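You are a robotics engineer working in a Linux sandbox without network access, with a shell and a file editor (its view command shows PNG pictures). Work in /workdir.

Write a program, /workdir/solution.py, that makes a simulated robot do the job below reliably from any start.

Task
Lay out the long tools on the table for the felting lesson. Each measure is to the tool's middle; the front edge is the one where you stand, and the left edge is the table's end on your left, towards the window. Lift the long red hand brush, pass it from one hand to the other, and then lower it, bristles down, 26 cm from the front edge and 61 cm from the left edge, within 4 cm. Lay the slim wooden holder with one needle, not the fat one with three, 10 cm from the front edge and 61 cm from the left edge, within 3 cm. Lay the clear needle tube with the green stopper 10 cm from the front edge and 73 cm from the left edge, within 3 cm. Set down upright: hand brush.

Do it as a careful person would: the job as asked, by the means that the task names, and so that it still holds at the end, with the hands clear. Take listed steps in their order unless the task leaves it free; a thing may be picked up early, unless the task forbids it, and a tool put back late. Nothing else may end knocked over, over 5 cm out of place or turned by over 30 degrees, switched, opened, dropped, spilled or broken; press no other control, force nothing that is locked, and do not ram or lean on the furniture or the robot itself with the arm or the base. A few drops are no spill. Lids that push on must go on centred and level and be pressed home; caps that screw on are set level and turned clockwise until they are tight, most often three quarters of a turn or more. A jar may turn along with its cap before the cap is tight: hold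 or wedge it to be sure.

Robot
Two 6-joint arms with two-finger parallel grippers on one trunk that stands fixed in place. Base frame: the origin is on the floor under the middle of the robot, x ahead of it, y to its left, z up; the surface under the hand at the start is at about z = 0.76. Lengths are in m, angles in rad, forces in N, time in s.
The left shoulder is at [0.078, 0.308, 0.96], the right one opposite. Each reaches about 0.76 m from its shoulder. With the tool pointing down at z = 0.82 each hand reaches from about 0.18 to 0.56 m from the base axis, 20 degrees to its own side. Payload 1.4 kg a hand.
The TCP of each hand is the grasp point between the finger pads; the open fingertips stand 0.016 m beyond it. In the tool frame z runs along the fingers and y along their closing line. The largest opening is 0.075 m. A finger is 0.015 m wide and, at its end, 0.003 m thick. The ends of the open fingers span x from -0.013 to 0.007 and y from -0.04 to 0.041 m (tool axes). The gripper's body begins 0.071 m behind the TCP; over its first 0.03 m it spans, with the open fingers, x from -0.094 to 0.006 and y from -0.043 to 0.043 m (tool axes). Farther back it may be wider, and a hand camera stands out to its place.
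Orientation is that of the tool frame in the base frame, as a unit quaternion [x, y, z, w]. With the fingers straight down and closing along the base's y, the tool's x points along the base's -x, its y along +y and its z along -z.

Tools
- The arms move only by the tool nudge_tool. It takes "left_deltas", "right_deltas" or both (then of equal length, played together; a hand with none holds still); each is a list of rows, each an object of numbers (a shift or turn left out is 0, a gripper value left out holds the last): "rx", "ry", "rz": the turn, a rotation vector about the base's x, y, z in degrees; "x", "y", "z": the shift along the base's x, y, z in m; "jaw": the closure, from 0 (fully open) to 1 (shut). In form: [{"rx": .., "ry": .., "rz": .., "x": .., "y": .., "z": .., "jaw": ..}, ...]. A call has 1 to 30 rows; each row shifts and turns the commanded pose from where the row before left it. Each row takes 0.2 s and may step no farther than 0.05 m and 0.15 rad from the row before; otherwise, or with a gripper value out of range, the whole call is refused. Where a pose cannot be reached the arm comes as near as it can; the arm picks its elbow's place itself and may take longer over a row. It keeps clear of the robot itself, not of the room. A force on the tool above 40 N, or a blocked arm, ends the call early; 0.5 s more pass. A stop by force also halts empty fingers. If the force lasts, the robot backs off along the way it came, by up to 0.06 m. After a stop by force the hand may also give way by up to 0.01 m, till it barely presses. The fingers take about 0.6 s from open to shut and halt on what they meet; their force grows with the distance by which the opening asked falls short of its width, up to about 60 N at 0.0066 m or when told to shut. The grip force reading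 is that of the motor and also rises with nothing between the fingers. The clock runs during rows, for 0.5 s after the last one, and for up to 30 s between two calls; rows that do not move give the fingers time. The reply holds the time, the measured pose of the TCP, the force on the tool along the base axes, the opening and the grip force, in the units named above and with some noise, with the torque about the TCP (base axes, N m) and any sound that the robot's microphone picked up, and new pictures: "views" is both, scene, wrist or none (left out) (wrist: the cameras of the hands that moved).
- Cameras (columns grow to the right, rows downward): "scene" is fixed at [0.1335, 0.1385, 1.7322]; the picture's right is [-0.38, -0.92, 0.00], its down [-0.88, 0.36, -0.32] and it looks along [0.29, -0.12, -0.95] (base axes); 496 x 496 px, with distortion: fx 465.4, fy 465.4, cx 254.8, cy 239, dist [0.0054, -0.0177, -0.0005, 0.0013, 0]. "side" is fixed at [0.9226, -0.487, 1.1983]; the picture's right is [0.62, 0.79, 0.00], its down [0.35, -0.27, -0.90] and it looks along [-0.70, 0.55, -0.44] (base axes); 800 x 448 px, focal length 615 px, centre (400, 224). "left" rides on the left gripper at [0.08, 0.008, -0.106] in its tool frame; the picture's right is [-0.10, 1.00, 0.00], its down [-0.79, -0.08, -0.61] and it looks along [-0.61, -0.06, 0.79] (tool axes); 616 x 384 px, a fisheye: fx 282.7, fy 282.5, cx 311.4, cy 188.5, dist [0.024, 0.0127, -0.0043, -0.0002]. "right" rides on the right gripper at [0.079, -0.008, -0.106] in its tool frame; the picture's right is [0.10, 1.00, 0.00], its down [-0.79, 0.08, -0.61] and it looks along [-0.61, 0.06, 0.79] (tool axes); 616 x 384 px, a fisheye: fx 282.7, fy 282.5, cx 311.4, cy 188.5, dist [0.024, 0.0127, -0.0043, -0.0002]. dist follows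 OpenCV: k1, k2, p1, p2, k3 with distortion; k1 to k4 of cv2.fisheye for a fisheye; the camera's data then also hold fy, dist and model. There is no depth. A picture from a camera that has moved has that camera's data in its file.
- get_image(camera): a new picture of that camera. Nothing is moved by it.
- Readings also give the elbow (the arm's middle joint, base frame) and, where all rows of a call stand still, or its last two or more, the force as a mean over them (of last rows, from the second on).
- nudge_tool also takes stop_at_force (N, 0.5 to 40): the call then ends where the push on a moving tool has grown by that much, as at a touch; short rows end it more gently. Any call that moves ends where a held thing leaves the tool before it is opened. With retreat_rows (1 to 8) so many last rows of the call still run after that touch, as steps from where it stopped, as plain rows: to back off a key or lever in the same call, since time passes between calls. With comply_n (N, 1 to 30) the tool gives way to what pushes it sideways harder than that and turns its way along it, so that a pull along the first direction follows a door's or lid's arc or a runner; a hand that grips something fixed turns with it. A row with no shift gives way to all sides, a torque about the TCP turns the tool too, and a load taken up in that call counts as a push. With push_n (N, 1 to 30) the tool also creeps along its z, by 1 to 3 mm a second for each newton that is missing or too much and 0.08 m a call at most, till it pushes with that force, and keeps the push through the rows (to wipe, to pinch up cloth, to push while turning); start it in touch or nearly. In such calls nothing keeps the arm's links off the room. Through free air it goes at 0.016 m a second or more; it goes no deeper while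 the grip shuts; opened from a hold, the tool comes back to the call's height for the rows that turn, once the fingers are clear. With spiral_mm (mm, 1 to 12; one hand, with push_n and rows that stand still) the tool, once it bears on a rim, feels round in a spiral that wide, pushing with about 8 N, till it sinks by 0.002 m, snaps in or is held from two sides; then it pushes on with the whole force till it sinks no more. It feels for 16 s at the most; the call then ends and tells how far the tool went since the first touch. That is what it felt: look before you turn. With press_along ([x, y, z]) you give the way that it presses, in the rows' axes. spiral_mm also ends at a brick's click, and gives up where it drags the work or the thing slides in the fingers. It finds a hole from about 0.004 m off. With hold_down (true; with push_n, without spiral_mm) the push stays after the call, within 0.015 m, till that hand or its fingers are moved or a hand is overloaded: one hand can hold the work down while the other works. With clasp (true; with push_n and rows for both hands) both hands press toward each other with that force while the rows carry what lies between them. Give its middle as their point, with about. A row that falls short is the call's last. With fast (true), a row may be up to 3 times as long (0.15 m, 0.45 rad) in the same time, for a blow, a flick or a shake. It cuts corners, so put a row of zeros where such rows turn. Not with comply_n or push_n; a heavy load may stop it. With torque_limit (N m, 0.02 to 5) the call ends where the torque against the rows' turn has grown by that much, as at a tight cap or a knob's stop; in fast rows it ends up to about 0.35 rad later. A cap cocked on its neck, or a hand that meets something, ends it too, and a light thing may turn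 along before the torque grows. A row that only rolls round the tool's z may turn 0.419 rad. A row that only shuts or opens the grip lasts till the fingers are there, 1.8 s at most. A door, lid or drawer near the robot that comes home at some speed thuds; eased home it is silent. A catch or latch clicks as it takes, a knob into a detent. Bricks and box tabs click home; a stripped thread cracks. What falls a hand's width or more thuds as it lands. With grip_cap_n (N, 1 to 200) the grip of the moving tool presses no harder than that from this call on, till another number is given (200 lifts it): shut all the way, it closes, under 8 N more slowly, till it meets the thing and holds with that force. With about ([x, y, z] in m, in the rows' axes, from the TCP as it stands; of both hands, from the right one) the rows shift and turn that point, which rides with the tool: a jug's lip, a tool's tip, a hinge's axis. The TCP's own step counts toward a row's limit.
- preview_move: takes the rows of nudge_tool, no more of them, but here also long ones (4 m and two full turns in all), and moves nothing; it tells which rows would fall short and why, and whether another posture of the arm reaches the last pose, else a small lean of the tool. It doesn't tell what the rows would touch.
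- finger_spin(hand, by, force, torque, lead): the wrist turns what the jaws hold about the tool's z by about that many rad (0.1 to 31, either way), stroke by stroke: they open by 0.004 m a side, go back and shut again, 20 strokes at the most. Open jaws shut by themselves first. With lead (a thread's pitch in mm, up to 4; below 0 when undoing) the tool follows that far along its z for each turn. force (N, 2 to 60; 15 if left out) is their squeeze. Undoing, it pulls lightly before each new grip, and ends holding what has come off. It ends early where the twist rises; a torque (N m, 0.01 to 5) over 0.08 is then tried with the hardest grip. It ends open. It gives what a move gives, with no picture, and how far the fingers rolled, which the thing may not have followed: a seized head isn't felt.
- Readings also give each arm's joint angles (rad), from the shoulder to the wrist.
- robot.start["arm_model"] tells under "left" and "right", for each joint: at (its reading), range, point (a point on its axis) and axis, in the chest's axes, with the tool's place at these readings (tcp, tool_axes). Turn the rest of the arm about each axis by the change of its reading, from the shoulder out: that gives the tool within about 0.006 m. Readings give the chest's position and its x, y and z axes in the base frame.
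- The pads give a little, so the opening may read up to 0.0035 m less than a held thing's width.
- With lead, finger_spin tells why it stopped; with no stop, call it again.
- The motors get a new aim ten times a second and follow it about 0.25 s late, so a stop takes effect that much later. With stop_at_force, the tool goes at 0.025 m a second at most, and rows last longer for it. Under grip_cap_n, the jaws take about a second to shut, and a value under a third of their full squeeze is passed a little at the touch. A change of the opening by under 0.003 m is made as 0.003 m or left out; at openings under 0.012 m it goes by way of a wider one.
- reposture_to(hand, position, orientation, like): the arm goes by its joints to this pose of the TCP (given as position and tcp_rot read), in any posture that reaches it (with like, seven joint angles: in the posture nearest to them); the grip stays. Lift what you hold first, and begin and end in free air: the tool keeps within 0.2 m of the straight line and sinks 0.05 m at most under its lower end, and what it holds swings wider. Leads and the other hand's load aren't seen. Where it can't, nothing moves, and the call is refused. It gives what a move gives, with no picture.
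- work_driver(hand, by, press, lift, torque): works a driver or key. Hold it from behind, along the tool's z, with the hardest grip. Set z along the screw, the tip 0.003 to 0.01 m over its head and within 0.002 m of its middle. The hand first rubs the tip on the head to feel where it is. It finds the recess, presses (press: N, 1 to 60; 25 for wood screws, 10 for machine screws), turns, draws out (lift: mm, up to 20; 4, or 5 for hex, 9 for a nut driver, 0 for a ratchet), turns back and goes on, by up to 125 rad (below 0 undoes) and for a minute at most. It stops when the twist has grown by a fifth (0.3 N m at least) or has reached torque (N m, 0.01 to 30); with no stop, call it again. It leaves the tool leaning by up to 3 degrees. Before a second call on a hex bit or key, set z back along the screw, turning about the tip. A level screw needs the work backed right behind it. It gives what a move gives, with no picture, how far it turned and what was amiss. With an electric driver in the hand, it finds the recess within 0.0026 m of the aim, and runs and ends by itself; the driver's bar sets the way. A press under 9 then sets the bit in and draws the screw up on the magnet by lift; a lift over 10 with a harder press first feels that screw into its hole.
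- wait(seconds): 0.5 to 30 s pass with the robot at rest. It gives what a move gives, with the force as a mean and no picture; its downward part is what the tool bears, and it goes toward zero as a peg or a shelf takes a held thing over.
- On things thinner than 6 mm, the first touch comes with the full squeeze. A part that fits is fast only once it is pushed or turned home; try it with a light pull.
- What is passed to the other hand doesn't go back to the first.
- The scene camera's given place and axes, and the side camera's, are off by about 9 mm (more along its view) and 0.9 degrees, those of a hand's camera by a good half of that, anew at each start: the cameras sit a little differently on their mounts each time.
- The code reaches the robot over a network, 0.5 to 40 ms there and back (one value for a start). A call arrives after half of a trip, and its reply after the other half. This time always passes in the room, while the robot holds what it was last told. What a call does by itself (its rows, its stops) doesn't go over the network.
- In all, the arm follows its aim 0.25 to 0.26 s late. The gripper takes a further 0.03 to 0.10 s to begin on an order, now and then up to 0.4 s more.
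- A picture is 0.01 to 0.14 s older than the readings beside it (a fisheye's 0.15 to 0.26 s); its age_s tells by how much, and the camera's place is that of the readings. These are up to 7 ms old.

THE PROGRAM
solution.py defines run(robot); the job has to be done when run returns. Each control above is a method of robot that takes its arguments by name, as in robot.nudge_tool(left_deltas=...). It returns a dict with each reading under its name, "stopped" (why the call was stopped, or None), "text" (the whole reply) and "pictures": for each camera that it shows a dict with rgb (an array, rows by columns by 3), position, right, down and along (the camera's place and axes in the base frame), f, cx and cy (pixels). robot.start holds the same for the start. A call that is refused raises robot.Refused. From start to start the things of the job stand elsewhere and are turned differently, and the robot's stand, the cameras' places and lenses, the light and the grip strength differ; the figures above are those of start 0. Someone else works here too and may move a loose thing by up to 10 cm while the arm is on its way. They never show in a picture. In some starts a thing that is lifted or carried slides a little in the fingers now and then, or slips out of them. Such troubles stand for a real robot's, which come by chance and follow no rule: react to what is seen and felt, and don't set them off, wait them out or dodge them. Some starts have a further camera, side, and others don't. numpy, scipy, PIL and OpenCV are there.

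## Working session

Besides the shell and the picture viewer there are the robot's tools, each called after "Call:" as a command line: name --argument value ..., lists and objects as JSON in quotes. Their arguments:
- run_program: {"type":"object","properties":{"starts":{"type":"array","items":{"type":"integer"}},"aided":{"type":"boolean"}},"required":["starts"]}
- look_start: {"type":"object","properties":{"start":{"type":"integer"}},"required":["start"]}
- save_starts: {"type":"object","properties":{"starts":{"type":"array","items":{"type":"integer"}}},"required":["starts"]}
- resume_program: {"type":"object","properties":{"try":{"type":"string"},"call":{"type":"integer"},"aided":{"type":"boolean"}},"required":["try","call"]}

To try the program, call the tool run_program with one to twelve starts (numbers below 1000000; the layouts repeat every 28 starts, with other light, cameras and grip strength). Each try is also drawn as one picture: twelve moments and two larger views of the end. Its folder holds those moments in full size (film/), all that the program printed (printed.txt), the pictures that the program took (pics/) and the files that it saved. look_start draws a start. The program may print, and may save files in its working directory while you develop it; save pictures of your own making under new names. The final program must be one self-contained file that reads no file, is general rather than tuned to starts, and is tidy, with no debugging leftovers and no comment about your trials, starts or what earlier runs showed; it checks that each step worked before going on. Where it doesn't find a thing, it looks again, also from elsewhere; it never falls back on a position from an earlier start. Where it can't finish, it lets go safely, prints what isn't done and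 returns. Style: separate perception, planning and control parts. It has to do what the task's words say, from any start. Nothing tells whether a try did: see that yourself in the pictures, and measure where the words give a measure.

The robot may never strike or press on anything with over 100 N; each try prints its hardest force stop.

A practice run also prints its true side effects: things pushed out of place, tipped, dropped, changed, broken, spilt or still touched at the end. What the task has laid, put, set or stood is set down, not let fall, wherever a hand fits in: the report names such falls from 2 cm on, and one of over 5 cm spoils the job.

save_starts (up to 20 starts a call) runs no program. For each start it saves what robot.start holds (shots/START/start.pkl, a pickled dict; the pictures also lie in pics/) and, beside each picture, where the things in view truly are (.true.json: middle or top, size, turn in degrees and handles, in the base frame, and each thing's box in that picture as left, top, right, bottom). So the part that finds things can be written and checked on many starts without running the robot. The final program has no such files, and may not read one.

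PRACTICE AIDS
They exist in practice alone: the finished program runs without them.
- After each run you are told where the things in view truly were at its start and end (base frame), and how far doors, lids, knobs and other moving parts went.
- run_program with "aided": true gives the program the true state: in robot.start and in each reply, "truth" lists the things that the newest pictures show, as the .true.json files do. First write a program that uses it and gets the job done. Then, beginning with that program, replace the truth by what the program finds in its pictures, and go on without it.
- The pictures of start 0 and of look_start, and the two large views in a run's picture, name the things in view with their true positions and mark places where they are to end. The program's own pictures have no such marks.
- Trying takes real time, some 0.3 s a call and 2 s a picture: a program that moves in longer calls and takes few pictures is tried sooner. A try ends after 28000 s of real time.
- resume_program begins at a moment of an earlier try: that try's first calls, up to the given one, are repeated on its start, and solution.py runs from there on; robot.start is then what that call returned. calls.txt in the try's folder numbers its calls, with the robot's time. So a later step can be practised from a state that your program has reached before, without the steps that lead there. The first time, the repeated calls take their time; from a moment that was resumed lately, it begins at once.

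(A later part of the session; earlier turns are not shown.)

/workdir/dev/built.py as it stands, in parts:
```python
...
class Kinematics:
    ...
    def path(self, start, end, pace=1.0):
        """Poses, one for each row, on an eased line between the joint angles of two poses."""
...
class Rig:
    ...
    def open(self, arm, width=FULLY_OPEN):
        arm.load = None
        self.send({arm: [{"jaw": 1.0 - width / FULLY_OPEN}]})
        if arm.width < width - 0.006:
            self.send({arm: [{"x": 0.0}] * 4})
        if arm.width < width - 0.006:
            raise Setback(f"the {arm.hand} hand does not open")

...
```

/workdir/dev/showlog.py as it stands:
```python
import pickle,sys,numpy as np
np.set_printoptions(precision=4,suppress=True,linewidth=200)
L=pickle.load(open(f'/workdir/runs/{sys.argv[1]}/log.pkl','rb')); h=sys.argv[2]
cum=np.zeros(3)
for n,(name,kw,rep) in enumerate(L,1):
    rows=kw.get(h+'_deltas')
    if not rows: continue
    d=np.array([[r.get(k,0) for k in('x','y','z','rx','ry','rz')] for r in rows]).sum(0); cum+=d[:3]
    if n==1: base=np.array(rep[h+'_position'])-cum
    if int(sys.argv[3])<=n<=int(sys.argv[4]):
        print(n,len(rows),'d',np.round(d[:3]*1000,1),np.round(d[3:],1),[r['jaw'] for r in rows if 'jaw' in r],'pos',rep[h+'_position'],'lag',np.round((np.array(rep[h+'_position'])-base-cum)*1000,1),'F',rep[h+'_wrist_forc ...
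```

Call:
run_program --starts '[0,1,2,3,4,5,6,7]' --aided true

```text
start 0: the program ran to its end; ended at 267 s after 122 calls; force stops 0; side effects: brush tipped; hand brush was let fall 4 cm into its place; picture: runs/017_start0/film.png
truly, at the start (base frame, m): hand brush middle [0.472, 0.147, 0.799], turned -52.0 degrees; craft table top [0.78, -0.15, 0.76], turned -90.0 degrees; slim wooden needle holder middle [0.38, -0.26, 0.766], turned 0.0 degrees; spare needle tube middle [0.476, -0.25, 0.769], turned -90.0 degrees; needle peg middle [0.379, -0.304, 0.766], turned 0.0 degrees; short felting needle middle [0.38, -0.325, 0.766], turned 0.0 degrees; needle tube stopper middle [0.43, -0.251, 0.769], turned -90.0 degrees; spare felting needle middle [0.478, -0.251, 0.765], turned -89.0 degrees; spare felting needle middle [0.478, -0.249, 0.764], turned -90.0 degrees; kitchen scale tare button middle [0.614, 0.435, 0.779], slid to -0.0 (shut 0.0, open 0.002); lilac wool tuft middle [0.617, 0.35, 0.771]; tool drawer middle [0.499, 0.27, 0.664], slid to 0.0 (shut 0.0, open 0.3); punch cap middle [0.639, -0.276, 0.775], turned -85.0 degrees; wooden holder handle middle [0.663, -0.249, 0.773], turned -90.0 degrees; clear needle guard middle [0.668, -0.095, 0.786], slid to -0.0 (shut 0.0, open 0.022); wooden three-needle holder middle [0.695, -0.249, 0.773], turned -90.0 degrees
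truly, at the end (base frame, m): hand brush middle [0.475, 0.168, 0.778], turned -79.0 degrees; craft table top [0.78, -0.15, 0.76], turned -90.0 degrees; slim wooden needle holder middle [0.38, -0.26, 0.766], turned 0.0 degrees; spare needle tube middle [0.476, -0.25, 0.769], turned -90.0 degrees; short felting needle middle [0.38, -0.325, 0.766], turned 0.0 degrees; needle peg middle [0.379, -0.304, 0.766], turned 0.0 degrees; needle tube stopper middle [0.43, -0.251, 0.769], turned -90.0 degrees; spare felting needle middle [0.478, -0.251, 0.765], turned -89.0 degrees; spare felting needle middle [0.478, -0.249, 0.764], turned -90.0 degrees; kitchen scale tare button middle [0.614, 0.435, 0.779], slid to -0.0 (shut 0.0, open 0.002); lilac wool tuft middle [0.617, 0.35, 0.771]; punch cap middle [0.639, -0.276, 0.775], turned -85.0 degrees; notions drawer middle [0.499, -0.57, 0.664], slid to 0.0 (shut 0.0, open 0.3)
truly, parts that move: kitchen scale tare button slides from 0 (shut) to 2 (open) mm: -0 at the start, -0 to -0 on the way, -0 at the end; tool drawer slides from 0 (shut) to 300 (open) mm: 0 at the start, 0 to 0 on the way, 0 at the end; clear needle guard slides from 0 (shut) to 22 (open) mm: -0 at the start, -0 to -0 on the way, -0 at the end; notions drawer slides from 0 (shut) to 300 (open) mm: 0 at the start, 0 to 0 on the way, 0 at the end; guard lock collar turns from 0 (shut) to 60 (open) degrees: -0 at the start, -0 to -0 on the way, -0 at the end
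Trying again: the hand brush is not in the left hand.
solution.py:1592: UserWarning: Gimbal lock detected. Setting third angle to zero since it is not possible to uniquely determine all angles.
  if after: after(r,self,*a,**k)
Trying again: the hand brush is not in the left hand.
Trying again: the hand brush has moved.
Trying again: the hand brush has moved.
Trying again: the hand brush has moved.
Trying again: the hand brush has moved.
Trying again: the hand brush has moved.
Trying again: the hand brush has moved.
Trying again: the hand brush has moved.
Stopping: the hand brush could not be laid. Not done: hand brush.
calls 122 sim 267.2 real 403

start 1: the program ran to its end; ended at 214 s after 116 calls; force stops 0; side effects: none; picture: runs/017_start1/film.png
truly, at the start (base frame, m): hand brush middle [0.452, 0.022, 0.799], turned 91.0 degrees; craft table top [0.78, -0.15, 0.76], turned -90.0 degrees; slim wooden needle holder middle [0.38, -0.26, 0.766], turned 0.0 degrees; spare needle tube middle [0.476, -0.251, 0.769], turned -90.0 degrees; needle peg middle [0.379, -0.304, 0.766], turned 0.0 degrees; needle tube stopper middle [0.43, -0.251, 0.769], turned -90.0 degrees; spare felting needle middle [0.478, -0.249, 0.764], turned -90.0 degrees; spare felting needle middle [0.478, -0.251, 0.765], turned -89.0 degrees; kitchen scale tare button middle [0.614, 0.435, 0.779], slid to -0.0 (shut 0.0, open 0.002); lilac wool tuft middle [0.617, 0.35, 0.771]; tool drawer middle [0.499, 0.27, 0.664], slid to 0.0 (shut 0.0, open 0.3); punch cap middle [0.639, -0.277, 0.775], turned -85.0 degrees
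truly, at the end (base frame, m): hand brush middle [0.552, -0.001, 0.799], turned 80.0 degrees; craft table top [0.78, -0.15, 0.76], turned -90.0 degrees; slim wooden needle holder middle [0.38, -0.26, 0.766], turned 0.0 degrees; spare needle tube middle [0.476, -0.251, 0.769], turned -90.0 degrees; clear needle guard middle [0.668, -0.095, 0.786], slid to -0.0 (shut 0.0, open 0.022); guard lock collar middle [0.676, -0.105, 0.786], turned to -0.0 degrees (shut 0.0, open 60.0); punch needle middle [0.686, -0.114, 0.791], turned 36.0 degrees; seven-needle felting punch middle [0.694, -0.131, 0.786], turned 36.0 degrees; spare felting needle middle [0.478, -0.249, 0.764], turned -90.0 degrees; spare felting needle middle [0.478, -0.251, 0.765], turned -89.0 degrees; needle tube stopper middle [0.43, -0.251, 0.769], turned -90.0 degrees; wooden holder handle middle [0.663, -0.249, 0.773], turned -90.0 degrees; punch cap middle [0.639, -0.277, 0.775], turned -85.0 degrees; felting pad middle [0.733, -0.134, 0.766]; wooden three-needle holder middle [0.695, -0.249, 0.773], turned -90.0 degrees; holder needle middle [0.73, -0.248, 0.778], turned -90.0 degrees
truly, parts that move: kitchen scale tare button slides from 0 (shut) to 2 (open) mm: -0 at the start, -0 to -0 on the way, -0 at the end; tool drawer slides from 0 (shut) to 300 (open) mm: 0 at the start, 0 to 0 on the way, 0 at the end; notions drawer slides from 0 (shut) to 300 (open) mm: 0 at the start, 0 to 0 on the way, 0 at the end; clear needle guard slides from 0 (shut) to 22 (open) mm: -0 at the start, -0 to -0 on the way, -0 at the end; guard lock collar turns from 0 (shut) to 60 (open) degrees: -0 at the start, -0 to -0 on the way, -0 at the end
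Trying again: the hand brush is not in the right hand.
solution.py:1592: UserWarning: Gimbal lock detected. Setting third angle to zero since it is not possible to uniquely determine all angles.
  if after: after(r,self,*a,**k)
Done: all three tools were seen in their places.
calls 116 sim 212.5 real 333

start 2: the program ran to its end; ended at 468 s after 267 calls; force stops 0; side effects: brush tipped; picture: runs/017_start2/film.png
truly, at the start (base frame, m): hand brush middle [0.566, 0.06, 0.799], turned 176.0 degrees; craft table top [0.83, -0.1, 0.76], turned -90.0 degrees; slim wooden needle holder middle [0.43, -0.21, 0.766], turned 0.0 degrees; spare needle tube middle [0.526, -0.201, 0.769], turned -90.0 degrees; needle peg middle [0.429, -0.254, 0.766], turned 0.0 degrees; needle tube stopper middle [0.48, -0.201, 0.769], turned -90.0 degrees; spare felting needle middle [0.528, -0.199, 0.764], turned -90.0 degrees
truly, at the end (base frame, m): hand brush middle [0.563, -0.043, 0.79], turned 62.0 degrees; slim wooden needle holder middle [0.43, -0.21, 0.766], turned 0.0 degrees; spare needle tube middle [0.526, -0.201, 0.769], turned -90.0 degrees; needle tube stopper middle [0.48, -0.201, 0.769], turned -90.0 degrees; spare felting needle middle [0.528, -0.199, 0.764], turned -90.0 degrees; spare felting needle middle [0.528, -0.201, 0.765], turned -89.0 degrees; needle peg middle [0.429, -0.254, 0.766], turned 0.0 degrees; clear needle guard middle [0.718, -0.045, 0.786], slid to -0.0 (shut 0.0, open 0.022); guard lock collar middle [0.726, -0.055, 0.786], turned to -0.0 degrees (shut 0.0, open 60.0); punch cap middle [0.689, -0.227, 0.775], turned -85.0 degrees; seven-needle felting punch middle [0.744, -0.081, 0.786], turned 36.0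 degrees; wooden holder handle middle [0.713, -0.199, 0.773], turned -90.0 degrees; tool drawer middle [0.549, 0.32, 0.664], slid to 0.0 (shut 0.0, open 0.3); wooden three-needle holder middle [0.745, -0.199, 0.773], turned -90.0 degrees; felting pad middle [0.783, -0.084, 0.766]; kitchen scale tare button middle [0.664, 0.485, 0.779], slid to -0.0 (shut 0.0, open 0.002)
truly, parts that move: notions drawer slides from 0 (shut) to 300 (open) mm: 0 at the start, 0 to 0 on the way, 0 at the end; kitchen scale tare button slides from 0 (shut) to 2 (open) mm: -0 at the start, -0 to -0 on the way, -0 at the end; clear needle guard slides from 0 (shut) to 22 (open) mm: -0 at the start, -0 to -0 on the way, -0 at the end; guard lock collar turns from 0 (shut) to 60 (open) degrees: -0 at the start, -0 to -0 on the way, -0 at the end; tool drawer slides from 0 (shut) to 300 (open) mm: 0 at the start, 0 to 0 on the way, 0 at the end
Trying again: the hand brush is not in the right hand.
solution.py:1592: UserWarning: Gimbal lock detected. Setting third angle to zero since it is not possible to uniquely determine all angles.
  if after: after(r,self,*a,**k)
Trying again: the hand brush has moved.
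Trying again: the hand brush has moved.
Stopping: the hand brush could not be laid. Not done: hand brush.
While clearing the right hand: a move was cut short: out of reach.
While clearing the right hand: a move was cut short: out of reach.
While clearing the right hand: a move was cut short: out of reach.
While clearing the right hand: a move was cut short: out of reach.
calls 267 sim 468.3 real 689

start 3: the program ran to its end; ended at 144 s after 83 calls; force stops 0; side effects: none; picture: runs/017_start3/film.png
truly, at the start (base frame, m): hand brush middle [0.372, 0.111, 0.799], turned 69.0 degrees; craft table top [0.73, -0.05, 0.76], turned -90.0 degrees; slim wooden needle holder middle [0.33, -0.16, 0.766], turned 0.0 degrees; spare needle tube middle [0.426, -0.151, 0.769], turned -90.0 degrees; needle tube stopper middle [0.38, -0.151, 0.769], turned -90.0 degrees; needle peg middle [0.329, -0.204, 0.766], turned 0.0 degrees; short felting needle middle [0.33, -0.225, 0.766], turned 0.0 degrees; spare felting needle middle [0.428, -0.149, 0.764], turned -90.0 degrees; spare felting needle middle [0.428, -0.151, 0.765], turned -89.0 degrees; punch cap middle [0.589, -0.177, 0.775], turned -85.0 degrees; wooden holder handle middle [0.613, -0.149, 0.773], turned -90.0 degrees; clear needle guard middle [0.618, 0.005, 0.786], slid to -0.0 (shut 0.0, open 0.022); guard lock collar middle [0.626, -0.005, 0.786], turned to -0.0 degrees (shut 0.0, open 60.0); wooden three-needle holder middle [0.645, -0.149, 0.773], turned -90.0 degrees; seven-needle felting punch middle [0.644, -0.031, 0.786], turned 36.0 degrees; white foam block middle [0.627, -0.303, 0.77]
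truly, at the end (base frame, m): hand brush middle [0.502, 0.101, 0.799], turned 90.0 degrees; craft table top [0.73, -0.05, 0.76], turned -90.0 degrees; slim wooden needle holder middle [0.33, -0.16, 0.766], turned 0.0 degrees; spare needle tube middle [0.426, -0.151, 0.769], turned -90.0 degrees; yellow wool tuft middle [0.621, 0.38, 0.769]; clear needle guard middle [0.618, 0.005, 0.786], slid to -0.0 (shut 0.0, open 0.022); guard lock collar middle [0.626, -0.005, 0.786], turned to -0.0 degrees (shut 0.0, open 60.0); lilac wool tuft middle [0.567, 0.45, 0.771]; seven-needle felting punch middle [0.644, -0.031, 0.786], turned 36.0 degrees; short felting needle middle [0.33, -0.225, 0.766], turned 0.0 degrees; brown wool tuft middle [0.691, 0.417, 0.771]; needle peg middle [0.329, -0.204, 0.766], turned 0.0 degrees; square shade card middle [0.724, 0.012, 0.772], its own corners [[0.661, 0.014, 0.772], [0.726, -0.05, 0.772], [0.786, 0.01, 0.772], [0.721, 0.074, 0.772]], 100% lying open; felting pad middle [0.683, -0.034, 0.766]; kitchen scale tare button middle [0.564, 0.535, 0.779], slid to -0.0 (shut 0.0, open 0.002); needle tube stopper middle [0.38, -0.151, 0.769], turned -90.0 degrees
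truly, parts that move: clear needle guard slides from 0 (shut) to 22 (open) mm: -0 at the start, -0 to -0 on the way, -0 at the end; guard lock collar turns from 0 (shut) to 60 (open) degrees: -0 at the start, -0 to -0 on the way, -0 at the end; kitchen scale tare button slides from 0 (shut) to 2 (open) mm: -0 at the start, -0 to -0 on the way, -0 at the end
Trying again: the hand brush is not in the left hand.
Done: all three tools were seen in their places.
calls 83 sim 142.8 real 235

start 4: the program ran to its end; ended at 151 s after 85 calls; force stops 0; side effects: none; picture: runs/017_start4/film.png
truly, at the start (base frame, m): hand brush middle [0.46, 0.14, 0.799], turned 71.0 degrees; craft table top [0.83, -0.1, 0.76], turned -90.0 degrees; slim wooden needle holder middle [0.43, -0.21, 0.766], turned 0.0 degrees; spare needle tube middle [0.526, -0.201, 0.769], turned -90.0 degrees; needle tube stopper middle [0.48, -0.201, 0.769], turned -90.0 degrees; punch cap middle [0.689, -0.227, 0.775], turned -85.0 degrees
truly, at the end (base frame, m): hand brush middle [0.597, 0.053, 0.799], turned 111.0 degrees; craft table top [0.83, -0.1, 0.76], turned -90.0 degrees; slim wooden needle holder middle [0.43, -0.21, 0.766], turned 0.0 degrees; spare needle tube middle [0.526, -0.201, 0.769], turned -90.0 degrees; yellow wool tuft middle [0.721, 0.33, 0.769]; tool drawer middle [0.549, 0.32, 0.664], slid to 0.0 (shut 0.0, open 0.3); clear needle guard middle [0.718, -0.045, 0.786], slid to -0.0 (shut 0.0, open 0.022); lilac wool tuft middle [0.667, 0.4, 0.771]; guard lock collar middle [0.726, -0.055, 0.786], turned to -0.0 degrees (shut 0.0, open 60.0); seven-needle felting punch middle [0.744, -0.081, 0.786], turned 36.0 degrees; brown wool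 tuft middle [0.791, 0.367, 0.771]; square shade card middle [0.824, -0.038, 0.772], its own corners [[0.761, -0.036, 0.772], [0.826, -0.1, 0.772], [0.886, -0.04, 0.772], [0.821, 0.024, 0.772]], 100% lying open; felting pad middle [0.783, -0.084, 0.766]; needle tube stopper middle [0.48, -0.201, 0.769], turned -90.0 degrees; wooden holder handle middle [0.713, -0.199, 0.773], turned -90.0 degrees; wooden three-needle holder middle [0.745, -0.199, 0.773], turned -90.0 degrees
truly, parts that move: kitchen scale tare button slides from 0 (shut) to 2 (open) mm: -0 at the start, -0 to -0 on the way, -0 at the end; clear needle guard slides from 0 (shut) to 22 (open) mm: -0 at the start, -0 to -0 on the way, -0 at the end; guard lock collar turns from 0 (shut) to 60 (open) degrees: -0 at the start, -0 to -0 on the way, -0 at the end; tool drawer slides from 0 (shut) to 300 (open) mm: 0 at the start, 0 to 0 on the way, 0 at the end
Trying again: the hand brush is not in the left hand.
Done: all three tools were seen in their places.
calls 85 sim 149.7 real 258

start 5: the program ran to its end; ended at 315 s after 210 calls; force stops 0; side effects: none; picture: runs/017_start5/film.png
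truly, at the start (base frame, m): hand brush middle [0.383, -0.053, 0.799], turned 46.0 degrees; craft table top [0.78, -0.15, 0.76], turned -90.0 degrees; slim wooden needle holder middle [0.38, -0.26, 0.766], turned 0.0 degrees; spare needle tube middle [0.476, -0.251, 0.769], turned -90.0 degrees; needle peg middle [0.379, -0.304, 0.766], turned 0.0 degrees; short felting needle middle [0.38, -0.325, 0.766], turned 0.0 degrees; needle tube stopper middle [0.43, -0.251, 0.769], turned -90.0 degrees; spare felting needle middle [0.478, -0.249, 0.764], turned -90.0 degrees; spare felting needle middle [0.478, -0.251, 0.765], turned -89.0 degrees; punch cap middle [0.639, -0.277, 0.775], turned -85.0 degrees; wooden holder handle middle [0.663, -0.249, 0.773], turned -90.0 degrees; clear needle guard middle [0.668, -0.095, 0.786], slid to -0.0 (shut 0.0, open 0.022); guard lock collar middle [0.676, -0.105, 0.786], turned to -0.0 degrees (shut 0.0, open 60.0); wooden three-needle holder middle [0.695, -0.249, 0.773], turned -90.0 degrees; seven-needle felting punch middle [0.694, -0.131, 0.786], turned 36.0 degrees
truly, at the end (base frame, m): hand brush middle [0.423, 0.153, 0.799], turned -179.0 degrees; slim wooden needle holder middle [0.38, -0.26, 0.766], turned 0.0 degrees; spare needle tube middle [0.476, -0.251, 0.769], turned -90.0 degrees; tool drawer middle [0.499, 0.27, 0.664], slid to 0.0 (shut 0.0, open 0.3); lilac wool tuft middle [0.617, 0.35, 0.771]; short felting needle middle [0.38, -0.325, 0.766], turned 0.0 degrees; needle peg middle [0.379, -0.304, 0.766], turned 0.0 degrees; yellow wool tuft middle [0.671, 0.28, 0.769]; kitchen scale tare button middle [0.614, 0.435, 0.779], slid to -0.0 (shut 0.0, open 0.002); needle tube stopper middle [0.43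, -0.251, 0.769], turned -90.0 degrees; spare felting needle middle [0.478, -0.251, 0.765], turned -89.0 degrees; spare felting needle middle [0.478, -0.249, 0.764], turned -90.0 degrees; brown wool tuft middle [0.741, 0.317, 0.771]; kitchen scale middle [0.7, 0.49, 0.769], turned -90.0 degrees; notions drawer middle [0.499, -0.57, 0.664], slid to 0.0 (shut 0.0, open 0.3)
truly, parts that move: clear needle guard slides from 0 (shut) to 22 (open) mm: -0 at the start, -0 to -0 on the way, -0 at the end; guard lock collar turns from 0 (shut) to 60 (open) degrees: -0 at the start, -0 to -0 on the way, -0 at the end; kitchen scale tare button slides from 0 (shut) to 2 (open) mm: -0 at the start, -0 to -0 on the way, -0 at the end; notions drawer slides from 0 (shut) to 300 (open) mm: 0 at the start, 0 to 0 on the way, 0 at the end; tool drawer slides from 0 (shut) to 300 (open) mm: 0 at the start, 0 to 0 on the way, 0 at the end
ut short: out of reach.
While clearing the left hand: a move was cut short: out of reach.
While clearing the left hand: a move was refused: row 1 steps farther than a row can; nothing moved.
While clearing the left hand: a move was cut short: out of reach.
Trying again: a move was cut short: out of reach.
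While clearing the left hand: a move was cut short: out of reach.
While clearing the left hand: a move was cut short: out of reach.
While clearing the left hand: a move was cut short: out of reach.
While clearing the left hand: a move was cut short: out of reach.
Trying again: a move was cut short: out of reach.
While clearing the left hand: a move was cut short: out of reach.
While clearing the left hand: a move was cut short: out of reach.
While clearing the left hand: a move was cut short: out of reach.
While clearing the left hand: a move was cut short: out of reach.
Trying again: a move was cut short: out of reach.
While clearing the left hand: a move was cut short: out of reach.
While clearing the left hand: a move was cut short: out of reach.
While clearing the left hand: a move was cut short: out of reach.
While clearing the left hand: a move was cut short: out of reach.
Trying again: a move was cut short: out of reach.
While clearing the left hand: a move was cut short: out of reach.
While clearing the left hand: a move was cut short: out of reach.
While clearing the left hand: a move was cut short: out of reach.
While clearing the left hand: a move was cut short: out of reach.
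Trying again: a move was cut short: out of reach.
While clearing the left hand: a move was cut short: out of reach.
While clearing the left hand: a move was cut short: out of reach.
While clearing the left hand: a move was cut short: out of reach.
While clearing the left hand: a move was cut short: out of reach.
Trying again: a move was cut short: out of reach.
While clearing the left hand: a move was cut short: out of reach.
While clearing the left hand: a move was cut short: out of reach.
While clearing the left hand: a move was cut short: out of reach.
While clearing the left hand: a move was cut short: out of reach.
Stopping: the hand brush could not be laid. Not done: hand brush.
While clearing the left hand: a move was cut short: out of reach.
While clearing the left hand: a move was cut short: out of reach.
While clearing the left hand: a move was cut short: out of reach.
While clearing the left hand: a move was cut short: out of reach.
calls 209 sim 315.1 real 468

start 6: the program ran to its end; ended at 282 s after 116 calls; force stops 0; side effects: brush tipped; brush was dropped, not set down; picture: runs/017_start6/film.png
truly, at the start (base frame, m): hand brush middle [0.467, 0.044, 0.799], turned 34.0 degrees; craft table top [0.78, -0.1, 0.76], turned -90.0 degrees; slim wooden needle holder middle [0.38, -0.21, 0.766], turned 0.0 degrees; spare needle tube middle [0.476, -0.201, 0.769], turned -90.0 degrees; needle peg middle [0.379, -0.254, 0.766], turned 0.0 degrees; needle tube stopper middle [0.43, -0.201, 0.769], turned -90.0 degrees; spare felting needle middle [0.478, -0.199, 0.764], turned -90.0 degrees; spare felting needle middle [0.478, -0.201, 0.765], turned -89.0 degrees; punch cap middle [0.639, -0.227, 0.775], turned -85.0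 degrees; wooden holder handle middle [0.663, -0.199, 0.773], turned -90.0 degrees
truly, at the end (base frame, m): hand brush middle [0.366, 0.042, 0.79], turned 70.0 degrees; craft table top [0.78, -0.1, 0.76], turned -90.0 degrees; slim wooden needle holder middle [0.38, -0.21, 0.766], turned 0.0 degrees; spare needle tube middle [0.476, -0.201, 0.769], turned -90.0 degrees; needle peg middle [0.379, -0.254, 0.766], turned 0.0 degrees; needle tube stopper middle [0.43, -0.201, 0.769], turned -90.0 degrees; spare felting needle middle [0.478, -0.201, 0.765], turned -89.0 degrees; spare felting needle middle [0.478, -0.199, 0.764], turned -90.0 degrees; kitchen scale tare button middle [0.614, 0.485, 0.779], slid to -0.0 (shut 0.0, open 0.002); lilac wool tuft middle [0.617, 0.4, 0.771]; tool drawer middle [0.499, 0.32, 0.664], slid to 0.0 (shut 0.0, open 0.3); notions drawer middle [0.499, -0.52, 0.664], slid to 0.0 (shut 0.0, open 0.3)
truly, parts that move: kitchen scale tare button slides from 0 (shut) to 2 (open) mm: -0 at the start, -0 to -0 on the way, -0 at the end; notions drawer slides from 0 (shut) to 300 (open) mm: 0 at the start, 0 to 0 on the way, 0 at the end; tool drawer slides from 0 (shut) to 300 (open) mm: 0 at the start, 0 to 0 on the way, 0 at the end; clear needle guard slides from 0 (shut) to 22 (open) mm: -0 at the start, -0 to -0 on the way, -0 at the end; guard lock collar turns from 0 (shut) to 60 (open) degrees: -0 at the start, -0 to -0 on the way, -0 at the end
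Trying again: the hand brush is not in the right hand.
Trying again: the hand brush has moved.
Trying again: the hand brush has moved.
Trying again: the hand brush has moved.
Trying again: the hand brush has moved.
Trying again: the hand brush has moved.
Trying again: the hand brush has moved.
Trying again: the hand brush has moved.
Trying again: the hand brush has moved.
Stopping: the hand brush could not be laid. Not done: hand brush.
calls 116 sim 282.1 real 401

start 7: the program ran to its end; ended at 378 s after 217 calls; force stops 0; side effects: none; picture: runs/017_start7/film.png
truly, at the start (base frame, m): hand brush middle [0.405, 0.274, 0.799], turned -36.0 degrees; craft table top [0.73, -0.1, 0.76], turned -90.0 degrees; slim wooden needle holder middle [0.33, -0.21, 0.766], turned 0.0 degrees; spare needle tube middle [0.426, -0.201, 0.769], turned -90.0 degrees; needle tube stopper middle [0.38, -0.201, 0.769], turned -90.0 degrees; needle peg middle [0.329, -0.254, 0.766], turned 0.0 degrees; spare felting needle middle [0.428, -0.199, 0.764], turned -90.0 degrees; spare felting needle middle [0.428, -0.201, 0.765], turned -89.0 degrees; short felting needle middle [0.33, -0.275, 0.766], turned 0.0 degrees; punch cap middle [0.589, -0.227, 0.775], turned -85.0 degrees; clear needle guard middle [0.618, -0.045, 0.786], slid to -0.0 (shut 0.0, open 0.022); wooden holder handle middle [0.613, -0.199, 0.773], turned -90.0 degrees; guard lock collar middle [0.626, -0.055, 0.786], turned to -0.0 degrees (shut 0.0, open 60.0); seven-needle felting punch middle [0.644, -0.081, 0.786], turned 36.0 degrees; wooden three-needle holder middle [0.645, -0.199, 0.773], turned -90.0 degrees; holder needle middle [0.68, -0.198, 0.778], turned -90.0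 degrees
truly, at the end (base frame, m): hand brush middle [0.502, 0.047, 0.799], turned -101.0 degrees; craft table top [0.73, -0.1, 0.76], turned -90.0 degrees; slim wooden needle holder middle [0.33, -0.21, 0.766], turned 0.0 degrees; spare needle tube middle [0.426, -0.201, 0.769], turned -90.0 degrees; clear needle guard middle [0.618, -0.045, 0.786], slid to -0.0 (shut 0.0, open 0.022); guard lock collar middle [0.626, -0.055, 0.786], turned to -0.0 degrees (shut 0.0, open 60.0); spare felting needle middle [0.428, -0.201, 0.765], turned -89.0 degrees; seven-needle felting punch middle [0.644, -0.081, 0.786], turned 36.0 degrees; needle tube stopper middle [0.38, -0.201, 0.769], turned -90.0 degrees; wooden holder handle middle [0.613, -0.199, 0.773], turned -90.0 degrees; punch cap middle [0.589, -0.227, 0.775], turned -85.0 degrees; felting pad middle [0.683, -0.084, 0.766]; wooden three-needle holder middle [0.645, -0.199, 0.773], turned -90.0 degrees; holder needle middle [0.68, -0.198, 0.778], turned -90.0 degrees; holder needle middle [0.68, -0.195, 0.771], turned -90.0 degrees; holder needle middle [0.68, -0.203, 0.771], turned -90.0 degrees
truly, parts that move: clear needle guard slides from 0 (shut) to 22 (open) mm: -0 at the start, -0 to -0 on the way, -0 at the end; guard lock collar turns from 0 (shut) to 60 (open) degrees: -0 at the start, -0 to -0 on the way, -0 at the end; kitchen scale tare button slides from 0 (shut) to 2 (open) mm: -0 at the start, -0 to -0 on the way, -0 at the end
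Trying again: the hand brush is not in the left hand.
solution.py:1592: UserWarning: Gimbal lock detected. Setting third angle to zero since it is not possible to uniquely determine all angles.
  if after: after(r,self,*a,**k)
Trying again: a move was cut short: out of reach.
While clearing the left hand: a move was cut short: out of reach.
While clearing the left hand: a move was cut short: out of reach.
While clearing the left hand: a move was cut short: out of reach.
While clearing the left hand: a move was cut short: out of reach.
Trying again: the hand brush is not where it was seen.
Trying again: the hand brush is not where it was seen.
Done: all three tools were seen in their places.
calls 217 sim 376.7 real 541
```

```bash
cd /workdir; cat > dev/story.py <<'E'
import sys,glob,re,os
for d in sorted(glob.glob(f'/workdir/runs/{sys.argv[1]}*')):
    print('==',os.path.basename(d)); on=False; n=0
    for l in open(d+'/dev.txt'):
        on|='FAULT drop' in l or len(sys.argv)>3
        if on and re.search(r'RAISE|STOPPED|TEXT|UNREG|NONE|Trace|Error|FAULT|find hand|PICK|HAND_|rest |shut|measured|lowered',l):
            l=re.sub(r'\s+',' ',l); l=re.sub(r' z\[.*','',l); l=re.sub(r' lag.*','',l); print('  ',l[:170]); n+=1
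            if n>int(sys.argv[2]): break
E
python dev/story.py 017_start0 26; python dev/story.py 017_start6 14;  python dev/story.py 017_start5 32
```

```text
== 017_start0
   [ 29 60.0] FAULT drop giver row 17 
   [ 30 64.3] FAULT at [0.4675, 0.1184, 0.9217] 
   [ 33 67.3] RAISE Setback the hand brush is not in the left hand 
   [ 40 77.7] find hand brush [0.417 0.147 0.777] y-81.9 p0.3 r-90.4 TRUE(40) [0.455 0.149 0.778] y-82.0 t90
   [ 40 77.7] PICK_UP left hand brush 
   [ 42 88.4] find hand brush [0.415 0.153 0.778] y-82.5 p0.1 r-89.2 TRUE(42) [0.455 0.149 0.778] y-82.0 t90
   [ 44 91.5] find hand brush [0.415 0.151 0.778] y-82.5 p0.5 r-89.7 TRUE(44) [0.455 0.149 0.778] y-82.0 t90
   [ 50 98.0] lowered left [0.47 0.198 0.782] h-82 l21 b0 [ 1.9 -1. -0.5] [-0. -0.1 0.1]
   [ 51 99.3] shut left 0.0216 60.2 [-0.039 -0.003 0.061] h158 l-180 b90 
   [ 51 99.3] rest [0.422 0.039 0.763] y-60.0 p0.0 r-8.0 hand [0.408 0.076 0.823] h-60 l22 b82 
   [ 52 102.1] STOPPED stopped in row 9 (left hand): the held thing left the tool; the commanded pose is now the measured one 
   [ 52 102.1] TEXT ['stopped in row 9 (left hand): the held thing left the tool; the commanded pose is now the measured one'] 
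   [ 52 102.1] RAISE Setback the hand brush is not in the left hand 
   [ 59 112.3] find hand brush [0.434 0.164 0.777] y-79.2 p0.1 r-90.0 TRUE(59) [0.473 0.161 0.778] y-79.0 t90
   [ 59 112.3] PICK_UP left hand brush 
   [ 61 123.8] find hand brush [0.475 0.221 0.76 ] y98.3 p-0.0 r0.0 TRUE(61) [0.473 0.161 0.778] y-79.0 t90
   [ 61 123.8] RAISE Setback the hand brush has moved 
   [ 68 134.4] find hand brush [0.434 0.164 0.777] y-79.2 p0.1 r-90.0 TRUE(68) [0.473 0.161 0.778] y-79.0 t90
   [ 68 134.4] PICK_UP left hand brush 
   [ 70 145.8] find hand brush [0.474 0.228 0.76 ] y98.3 p-0.0 r0.0 TRUE(70) [0.473 0.161 0.778] y-79.0 t90
   [ 70 145.8] RAISE Setback the hand brush has moved 
   [ 77 156.5] find hand brush [0.434 0.162 0.777] y-79.1 p0.2 r-90.1 TRUE(77) [0.473 0.161 0.778] y-79.0 t90
   [ 77 156.5] PICK_UP left hand brush 
   [ 79 167.9] find hand brush [0.477 0.203 0.76 ] y98.2 p-0.0 r0.0 TRUE(79) [0.473 0.161 0.778] y-79.0 t90
   [ 79 167.9] RAISE Setback the hand brush has moved 
   [ 86 178.5] find hand brush [0.434 0.162 0.778] y-79.1 p0.3 r-90.1 TRUE(86) [0.473 0.161 0.778] y-79.0 t90
   [ 86 178.5] PICK_UP left hand brush 
== 017_start6
   [ 23 52.9] FAULT drop giver row 18 
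   [ 24 57.5] FAULT at [0.4477, -0.0255, 0.9286] 
   [ 27 60.2] RAISE Setback the hand brush is not in the right hand 
   [ 34 70.5] find hand brush [0.365 0.045 0.829] y70.0 p3.3 r-179.9 TRUE(34) [0.364 0.045 0.79 ] y70.0 t177
   [ 34 70.5] PICK_UP right hand brush 
   [ 36 82.4] find hand brush [0.365 0.046 0.827] y69.1 p3.6 r180.0 TRUE(36) [0.364 0.045 0.79 ] y70.0 t177
   [ 38 86.0] find hand brush [ 0.346 -0.009 0.76 ] y-117.8 p0.0 r0.0 TRUE(38) [0.364 0.045 0.79 ] y70.0 t177
   [ 38 86.0] RAISE Setback the hand brush has moved 
   [ 45 98.3] find hand brush [0.365 0.046 0.829] y69.9 p3.4 r-179.8 TRUE(45) [0.364 0.045 0.79 ] y70.0 t177
   [ 45 98.3] PICK_UP right hand brush 
   [ 47 110.2] find hand brush [0.419 0.016 0.779] y69.0 p-0.0 r-90.4 TRUE(47) [0.364 0.045 0.79 ] y70.0 t177
   [ 47 110.2] RAISE Setback the hand brush has moved 
   [ 54 122.1] find hand brush [0.366 0.046 0.828] y69.9 p3.4 r-179.8 TRUE(54) [0.364 0.045 0.79 ] y70.0 t177
   [ 54 122.1] PICK_UP right hand brush 
   [ 56 134.3] find hand brush [0.365 0.046 0.827] y68.6 p3.3 r180.0 TRUE(56) [0.364 0.045 0.79 ] y70.0 t177
== 017_start5
   [ 38 86.7] FAULT drop taker row 1 
   [ 39 88.0] FAULT at [0.4624, 0.0219, 0.9165] 
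   [ 42 90.9] RAISE Setback the hand brush is not in the left hand 
   [ 49 101.6] find hand brush [ 0.481 -0.09 0.779] y89.9 p-0.3 r-90.5 TRUE(49) [ 0.443 -0.092 0.778] y90.0 t90
   [ 49 101.6] PICK_UP left hand brush 
   [ 52 115.7] find hand brush [ 0.482 -0.085 0.778] y89.6 p0.4 r-89.8 TRUE(52) [ 0.443 -0.092 0.778] y90.0 t90
   [ 54 119.1] find hand brush [ 0.482 -0.086 0.778] y89.6 p0.4 r-89.8 TRUE(54) [ 0.443 -0.092 0.778] y90.0 t90
   [ 59 125.3] lowered left [ 0.421 -0.125 0.782] h-90 l22 b-0 [-1.1 0.4 -0.9] [ 0.4 0.4 -0. ]
   [ 60 126.7] shut left 0.0218 60.0 [-0.04 -0.002 0.061] h22 l-180 b-90 
   [ 60 126.7] rest [0.428 0.158 0.763] y180.0 p0.0 r-8.0 hand [0.468 0.151 0.823] h-0 l22 b-82 
   [ 65 142.9] look left [0.469 0.15 0.875] h-0 l23 b-81 err [-1.3 5.5 -5.8] [ 3.5 -0.1 -0.4] None UNREGISTERED 
   [ 65 142.9] measured [0.439 0.153 0.82 ] y-178.8 p-4.7 r-12.5 grip [-0.025 -0.009 0.057] h53 l149 b-84 mid [0.443 0.145 0.858] TRUE(65) [0.443 0.139 0.86 ] y-177.0 t10
   [ 70 148.9] RAISE Setback the left hand does not get where it should 
   [ 71 149.6] rest [0.473 0.177 0.778] y120.0 p0.0 r-90.0 hand [0.436 0.126 0.787] h-65 l22 b-4 
   [ 75 163.4] measured [0.472 0.18 0.841] y120.2 p0.8 r-85.9 grip [-0.031 0. 0.058] h87 l115 b-85 mid [0.438 0.161 0.844] TRUE(75) [0.438 0.163 0.844] y120.0 t87
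   [ 82 171.4] lowered left [0.438 0.12 0.775] h-65 l22 b-0 [-0.8 0.8 2.5] [0.2 0.2 0.2]
   [ 92 184.4] find hand brush [0.472 0.181 0.778] y120.1 p-0.4 r-90.0 TRUE(92) [0.438 0.161 0.778] y120.0 t90
   [ 92 184.4] PICK_UP left hand brush 
   [ 94 195.2] find hand brush [0.47 0.186 0.778] y119.8 p0.5 r-89.8 TRUE(94) [0.438 0.161 0.778] y120.0 t90
   [ 96 198.3] find hand brush [0.47 0.186 0.778] y119.8 p0.3 r-89.8 TRUE(96) [0.438 0.161 0.778] y120.0 t90
   [104 206.1] lowered left [0.436 0.121 0.782] h-60 l22 b-0 [-0.9 0.4 -0.1] [0.2 0.1 0.2]
   [105 207.4] shut left 0.0218 59.7 [-0.039 -0.003 0.061] h22 l-180 b-90 
   [105 207.4] rest [0.428 0.158 0.763] y180.0 p0.0 r-8.0 hand [0.467 0.152 0.823] h-0 l22 b-82 
   [109 221.6] look left [0.467 0.152 0.875] h0 l22 b-81 err [ 0.1 3.7 -1.6] [ 2.9 -0.3 -0.4] None UNREGISTERED 
   [109 221.6] measured [0.436 0.152 0.816] y-178.8 p-5.0 r-11.3 grip [-0.025 -0.012 0.061] h65 l137 b-84 mid [0.44 0.145 0.854] TRUE(109) [0.44 0.139 0.856] y-176.0 t10
   [117 230.3] lowered left [0.453 0.161 0.821] h-43 l65 b-82 [-0.6 0.7 -2.7] [ 0.1 2.8 -0. ]
   [120 235.8] STOPPED stopped in row 14 (left hand): the arm was blocked (hand on something outside); the commanded pose is now the measured one 
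   [120 235.8] TEXT ['the left forearm leant on something, up to 22 N', 'stops so far: 1', 'stopped in row 14 (left hand): the arm was blocked (hand on something outside); t
   [120 235.8] RAISE Setback a move was cut short: stopped in row 14 (left hand): the arm was blocked (hand on something outside); the commanded pose is now the measured one
   [121 236.7] TEXT ['the left forearm leant on something, up to 6 N', 'stops so far: 1'] 
   [122 237.4] TEXT ['left hand out of reach, approached as far as the arm can: row 1 (row 1: joint 5 at its end (1 is at the shoulder); short by 0.012 m and 0.052 rad)', 's
   [122 237.4] RAISE Setback a move was cut short: out of reach 
   [123 238.3] TEXT ['stops so far: 1'] 
```

```bash
cd /workdir; python dev/story.py 017_start1 14; python dev/story.py 017_start7 36; python dev/story.py 017_start2 60 | grep -v "lowered\|PICK"; python dev/showlog.py 017_start0 left 49 54 | cut -c1-200
```

```text
== 017_start1
   [ 37 86.8] FAULT drop taker row 5 
   [ 38 89.0] TEXT ['heard: thud'] 
   [ 38 89.0] FAULT at [0.5203, -0.0535, 0.9271] 
   [ 41 92.0] RAISE Setback the hand brush is not in the right hand 
   [ 48 103.3] find hand brush [ 0.52 -0.086 0.777] y81.5 p-0.1 r-89.0 TRUE(48) [ 0.48 -0.082 0.778] y82.0 t90
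   [ 48 103.3] PICK_UP right hand brush 
   [ 50 114.6] find hand brush [ 0.519 -0.089 0.779] y81.5 p0.5 r-90.3 TRUE(50) [ 0.48 -0.082 0.778] y82.0 t90
   [ 52 117.8] find hand brush [ 0.519 -0.095 0.779] y81.1 p0.4 r-90.1 TRUE(52) [ 0.48 -0.082 0.778] y82.0 t90
   [ 59 125.0] lowered right [ 0.452 -0.125 0.782] h81 l22 b-0 [ 0.5 -0.1 -0.6] [ 0. 0.1 -0.2]
   [ 60 126.4] shut right 0.0216 54.1 [-0.04 -0.002 0.061] h158 l-180 b90 
   [ 60 126.4] rest [ 0.48 -0.06 0.763] y-0.0 p0.0 r-8.0 hand [ 0.44 -0.054 0.823] h-0 l22 b82 
   [ 65 141.5] measured [ 0.479 -0.06 0.801] y-0.0 p2.2 r-9.1 grip [-0.047 -0.002 0.059] h-110 l-88 b87 mid [ 0.48 -0.054 0.839] TRUE(65) [ 0.48 -0.054 0.84 ] y0.0 t8
   [ 72 150.3] lowered right [ 0.432 -0.054 0.819] h-24 l-2 b82 [0.7 0.1 0.5] [ 0.6 0.6 -0.1]
   [ 78 155.8] find hand brush [ 0.48 -0.057 0.76 ] y0.5 p0.2 r0.3 TRUE(78) [ 0.48 -0.059 0.799] y0.0 t0
   [ 78 155.8] PICK_UP right hand brush 
== 017_start7
   [ 20 54.0] FAULT drop giver row 6 
   [ 21 56.1] FAULT at [0.3579, 0.3078, 0.9157] 
   [ 24 58.9] RAISE Setback the hand brush is not in the left hand 
   [ 31 67.8] find hand brush [0.39 0.24 0.777] y-34.5 p-0.1 r-88.5 TRUE(31) [0.412 0.271 0.778] y-35.0 t90
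   [ 31 67.8] PICK_UP left hand brush 
   [ 33 79.0] find hand brush [0.388 0.241 0.778] y-34.5 p0.3 r-89.6 TRUE(33) [0.412 0.271 0.778] y-35.0 t90
   [ 35 82.0] find hand brush [0.385 0.243 0.779] y-34.8 p0.3 r-90.1 TRUE(35) [0.412 0.271 0.778] y-35.0 t90
   [ 42 89.2] lowered left [0.387 0.316 0.782] h-35 l22 b-0 [ 1. -0. 0.] [-0.1 -0.3 0.2]
   [ 43 90.5] shut left 0.0217 50.0 [-0.039 -0.003 0.061] h158 l-180 b90 
   [ 43 90.5] rest [ 0.425 -0.005 0.763] y-60.0 p0.0 r-8.0 hand [0.41 0.032 0.823] h-60 l22 b82 
   [ 47 104.3] measured [ 0.433 -0.001 0.806] y-57.2 p2.1 r-3.0 grip [-0.043 -0.001 0.061] h-45 l-17 b85 mid [ 0.436 -0.002 0.845] TRUE(47) [ 0.436 -0.003 0.845] y-57.0 t6
   [ 54 113.3] lowered left [0.41 0.036 0.82 ] h-78 l11 b78 [ 2.5 -1.3 1.3] [ 0.2 -0.3 -0.3]
   [ 57 116.7] TEXT ["left hand out of reach, approached as far as the arm can: row 5 (row 5: the arm would meet the robot's body; short by 0.023 m and 0.0 rad)"] 
   [ 57 116.7] RAISE Setback a move was cut short: out of reach 
   [ 59 118.4] TEXT ["left hand out of reach, approached as far as the arm can: row 1 (row 1: the arm would meet the robot's body; short by 0.011 m and 0.0 rad)"] 
   [ 59 118.4] RAISE Setback a move was cut short: out of reach 
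   [ 61 120.1] TEXT ["left hand out of reach, approached as far as the arm can: row 1 (row 1: the arm would meet the robot's body; short by 0.011 m and 0.0 rad)"] 
   [ 61 120.1] RAISE Setback a move was cut short: out of reach 
   [ 63 121.8] TEXT ["left hand out of reach, approached as far as the arm can: row 1 (row 1: the arm would meet the robot's body; short by 0.011 m and 0.0 rad)"] 
   [ 63 121.8] RAISE Setback a move was cut short: out of reach 
   [ 65 123.3] TEXT ["left hand out of reach, approached as far as the arm can: row 1 (row 1: the arm would meet the robot's body; short by 0.012 m and 0.0 rad)"] 
   [ 65 123.3] RAISE Setback a move was cut short: out of reach 
   [ 68 124.9] find hand brush [0.485 0.022 0.822] y-58.1 p2.1 r-150.1 TRUE(68) [0.508 0.037 0.79 ] y-60.0 t177
   [ 68 124.9] PICK_UP left hand brush 
   [ 70 135.7] find hand brush NONE TRUE(70) [0.508 0.037 0.79 ] y-60.0 t177
   [ 70 135.7] RAISE Setback the hand brush is not where it was seen 
   [ 77 148.5] find hand brush [0.511 0.035 0.829] y-59.7 p3.9 r-179.7 TRUE(77) [0.508 0.037 0.79 ] y-60.0 t177
   [ 77 148.5] PICK_UP left hand brush 
   [ 79 161.5] find hand brush [0.51 0.036 0.827] y-58.8 p3.4 r180.0 TRUE(79) [0.508 0.037 0.79 ] y-60.0 t177
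   [ 81 165.0] find hand brush NONE TRUE(81) [0.508 0.037 0.79 ] y-60.0 t177
   [ 81 165.0] RAISE Setback the hand brush is not where it was seen 
   [ 88 177.4] find hand brush [0.511 0.035 0.828] y-59.7 p4.0 r-179.9 TRUE(88) [0.508 0.037 0.79 ] y-60.0 t177
   [ 88 177.4] PICK_UP left hand brush 
   [ 90 190.0] find hand brush [0.51 0.037 0.827] y-57.8 p3.1 r-180.0 TRUE(90) [0.508 0.037 0.79 ] y-60.0 t177
   [ 92 193.6] find hand brush [0.51 0.035 0.827] y-61.1 p3.4 r180.0 TRUE(92) [0.508 0.037 0.79 ] y-60.0 t177
   [108 208.3] lowered left [ 0.531 -0.003 0.804] h-61 l31 b-0 [ 0.5 -0.2 -0.4] [-0.1 -0.3 -0. ]
   [109 209.9] shut left 0.0214 49.9 [0.045 0. 0.02 ] h180 l-146 b0 
== 017_start2
   [ 22 53.6] FAULT drop giver row 23 
   [ 23 59.1] FAULT at [0.4813, -0.0232, 0.8983] 
   [ 26 62.1] RAISE Setback the hand brush is not in the right hand 
   [ 33 73.7] find hand brush [ 0.485 -0.039 0.779] y-155.9 p-0.0 r91.6 TRUE(33) [ 0.467 -0.005 0.778] y-156.0 t90
   [ 36 86.4] find hand brush [ 0.481 -0.041 0.778] y-155.8 p0.5 r89.8 TRUE(36) [ 0.467 -0.005 0.778] y-156.0 t90
   [ 38 90.0] find hand brush [ 0.478 -0.043 0.778] y-155.9 p0.2 r89.8 TRUE(38) [ 0.467 -0.005 0.778] y-156.0 t90
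   [ 45 98.3] shut right 0.0218 56.5 [-0.041 0.004 0.061] h-22 l-180 b90 
   [ 45 98.3] rest [ 0.47 -0. 0.763] y90.2 p0.0 r8.0 hand [ 0.475 -0.041 0.823] h-90 l22 b82 
   [ 50 113.8] measured [ 0.458 -0.018 0.816] y91.4 p-0.6 r13.4 grip [-0.031 -0.001 0.06 ] h-71 l131 b85 mid [ 0.467 -0.018 0.854] TRUE(50) [ 0.465 -0.017 0.855] y91.0 t13
   [ 64 129.5] find hand brush [0.471 0.003 0.759] y90.2 p-0.2 r0.1 TRUE(64) [0.468 0.002 0.799] y90.0 t0
   [ 67 145.9] find hand brush [0.475 0.02 0.778] y-62.4 p0.3 r90.6 TRUE(67) [ 0.449 -0.01 0.778] y122.0 t90
   [ 67 145.9] RAISE Setback the hand brush has moved 
   [ 74 157.2] find hand brush [0.484 0.011 0.779] y122.6 p-0.1 r-90.9 TRUE(74) [ 0.449 -0.01 0.778] y122.0 t90
   [ 77 171.0] find hand brush [0.482 0.014 0.779] y122.5 p0.2 r-90.5 TRUE(77) [ 0.449 -0.01 0.778] y122.0 t90
   [ 79 174.3] find hand brush [0.481 0.016 0.779] y122.5 p0.4 r-90.3 TRUE(79) [ 0.449 -0.01 0.778] y122.0 t90
   [ 85 181.6] shut right 0.0237 56.8 [-0.038 -0.003 0.061] h158 l-180 b90 
   [ 85 181.6] rest [ 0.481 -0.006 0.763] y30.2 p0.0 r-8.0 hand [ 0.445 -0.021 0.823] h30 l22 b82 
   [ 90 196.6] measured [ 0.475 -0.017 0.824] y30.2 p0.4 r-11.8 grip [-0.031 -0.002 0.058] h-104 l-83 b87 mid [ 0.471 -0.01 0.862] TRUE(90) [ 0.47 -0.01 0.862] y30.0 t11
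   [110 217.6] find hand brush [0.43 0.086 0.827] y25.6 p3.1 r179.3 TRUE(110) [0.427 0.085 0.79 ] y25.0 t177
   [113 231.4] find hand brush [0.422 0.108 0.822] y15.7 p2.3 r150.1 TRUE(113) [0.427 0.085 0.79 ] y25.0 t177
   [113 231.4] RAISE Setback the hand brush has moved 
   [120 244.1] find hand brush [0.431 0.087 0.827] y26.1 p3.7 r-180.0 TRUE(120) [0.427 0.085 0.79 ] y25.0 t177
   [123 256.9] find hand brush [0.432 0.086 0.827] y25.8 p3.3 r-180.0 TRUE(123) [0.427 0.085 0.79 ] y25.0 t177
   [125 260.6] find hand brush [0.431 0.086 0.827] y25.9 p3.2 r180.0 TRUE(125) [0.427 0.085 0.79 ] y25.0 t177
   [142 277.3] shut right 0.0214 57.3 [0.046 0. 0.02 ] h180 l-146 b0 
   [142 277.3] rest [ 0.5 -0.039 0.805] y30.2 p0.0 r-120.0 hand [ 0.531 -0.001 0.795] h30 l34 b60 
   [146 286.4] measured [ 0.502 -0.048 0.871] y29.0 p1.6 r-125.2 grip [0.046 0.002 0.025] h180 l-146 b-3 mid [ 0.486 -0.021 0.848] TRUE(146) [ 0.486 -0.021 0.849] y29.0 t127
   [162 304.2] find hand brush [ 0.509 -0.053 0.778] y29.8 p0.1 r-91.3 TRUE(162) [ 0.489 -0.02 0.778] y30.0 t90
   [164 315.5] find hand brush [ 0.504 -0.055 0.778] y29.7 p0.1 r-89.9 TRUE(164) [ 0.489 -0.02 0.778] y30.0 t90
   [166 318.6] find hand brush [ 0.51 -0.052 0.778] y29.9 p0.3 r-90.2 TRUE(166) [ 0.489 -0.02 0.778] y30.0 t90
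   [175 328.1] shut right 0.0218 56.4 [-0.039 -0.002 0.061] h146 l-180 b90 
   [175 328.1] rest [ 0.481 -0.006 0.763] y30.2 p0.0 r-8.0 hand [ 0.444 -0.02 0.823] h30 l34 b82 
   [179 340.5] measured [ 0.478 -0.017 0.82 ] y29.1 p1.3 r-9.1 grip [-0.039 -0.001 0.06 ] h-85 l-51 b87 mid [ 0.476 -0.011 0.858] TRUE(179) [ 0.475 -0.011 0.859] y29.0 t9
   [192 355.5] find hand brush [0.421 0.109 0.82 ] y26.1 p3.0 r149.8 TRUE(192) [0.431 0.082 0.79 ] y28.0 t177
   [195 370.4] find hand brush [0.413 0.106 0.822] y26.5 p2.4 r150.0 TRUE(195) [0.431 0.082 0.79 ] y28.0 t177
   [197 373.8] find hand brush [0.409 0.103 0.823] y26.5 p2.0 r150.0 TRUE(197) [0.431 0.082 0.79 ] y28.0 t177
   [209 386.1] shut right 0.0227 56.8 [0.006 0. 0.021] h180 l-146 b0 
   [209 386.1] rest [0.455 0.039 0.805] y30.2 p0.0 r120.0 hand [0.469 0.027 0.794] h30 l34 b-60 
   [212 392.5] measured [0.457 0.035 0.856] y32.1 p-1.4 r124.6 grip [ 0.004 -0.001 0.017] h177 l-147 b2 mid [0.474 0.008 0.834] TRUE(212) [0.479 0.012 0.833] y33.0 t134
   [228 408.8] find hand brush [0.457 0.059 0.776] y30.4 p0.2 r89.3 TRUE(228) [0.475 0.025 0.778] y31.0 t90
   [230 421.0] find hand brush [0.455 0.058 0.778] y30.7 p0.0 r89.1 TRUE(230) [0.475 0.025 0.778] y31.0 t90
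   [232 424.2] find hand brush [0.452 0.056 0.778] y30.9 p0.2 r89.5 TRUE(232) [0.475 0.025 0.778] y31.0 t90
49 1 d [-0.8  0.4 -3. ] [ 0.2  0.1 -0.1] [] pos [0.4751, 0.2026, 0.781] lag [3.9 1.  8.6] F [0.4, 0.6, 1.3] w 0.0459 0.1 97.2 [] 
50 1 d [-0.9  0.4 -2. ] [ 0.2  0.1 -0. ] [] pos [0.4747, 0.2026, 0.779] lag [4.4 0.6 8.6] F [1.6, 0.0, 1.9] w 0.0459 0.0 98.0 [] 
51 3 d [0. 0. 0.] [0. 0. 0.] [1.0] pos [0.4732, 0.203, 0.7785] lag [2.9 1.  8.1] F [2.2, -0.4, 2.6] w 0.0216 60.2 99.3 [] 
52 30 d [ 49.5 -91.5 101.1] [ 24.2 -44.6  -8.2] [] pos [0.4751, 0.2037, 0.8894] lag [-44.6  93.2  18. ] F [0.2, 0.6, 0.6] w 0.0 45.7 102.1 [] stopped in row 9 (left hand): the held thing left the tool
53 1 d [0 0 0] [0 0 0] [0.8666666666666667] pos [0.4751, 0.2038, 0.8894] lag [-44.6  93.3  18. ] F [-0.5, 0.7, -0.9] w 0.0099 0.1 103.0 [] 
54 6 d [-12.8  33.8  84.1] [-0.2  0.   0.2] [] pos [0.4592, 0.2369, 0.9682] lag [-47.7  92.7  12.6] F [-2.3, -0.7, -3.3] w 0.0099 0.1 104.8 [] 
```

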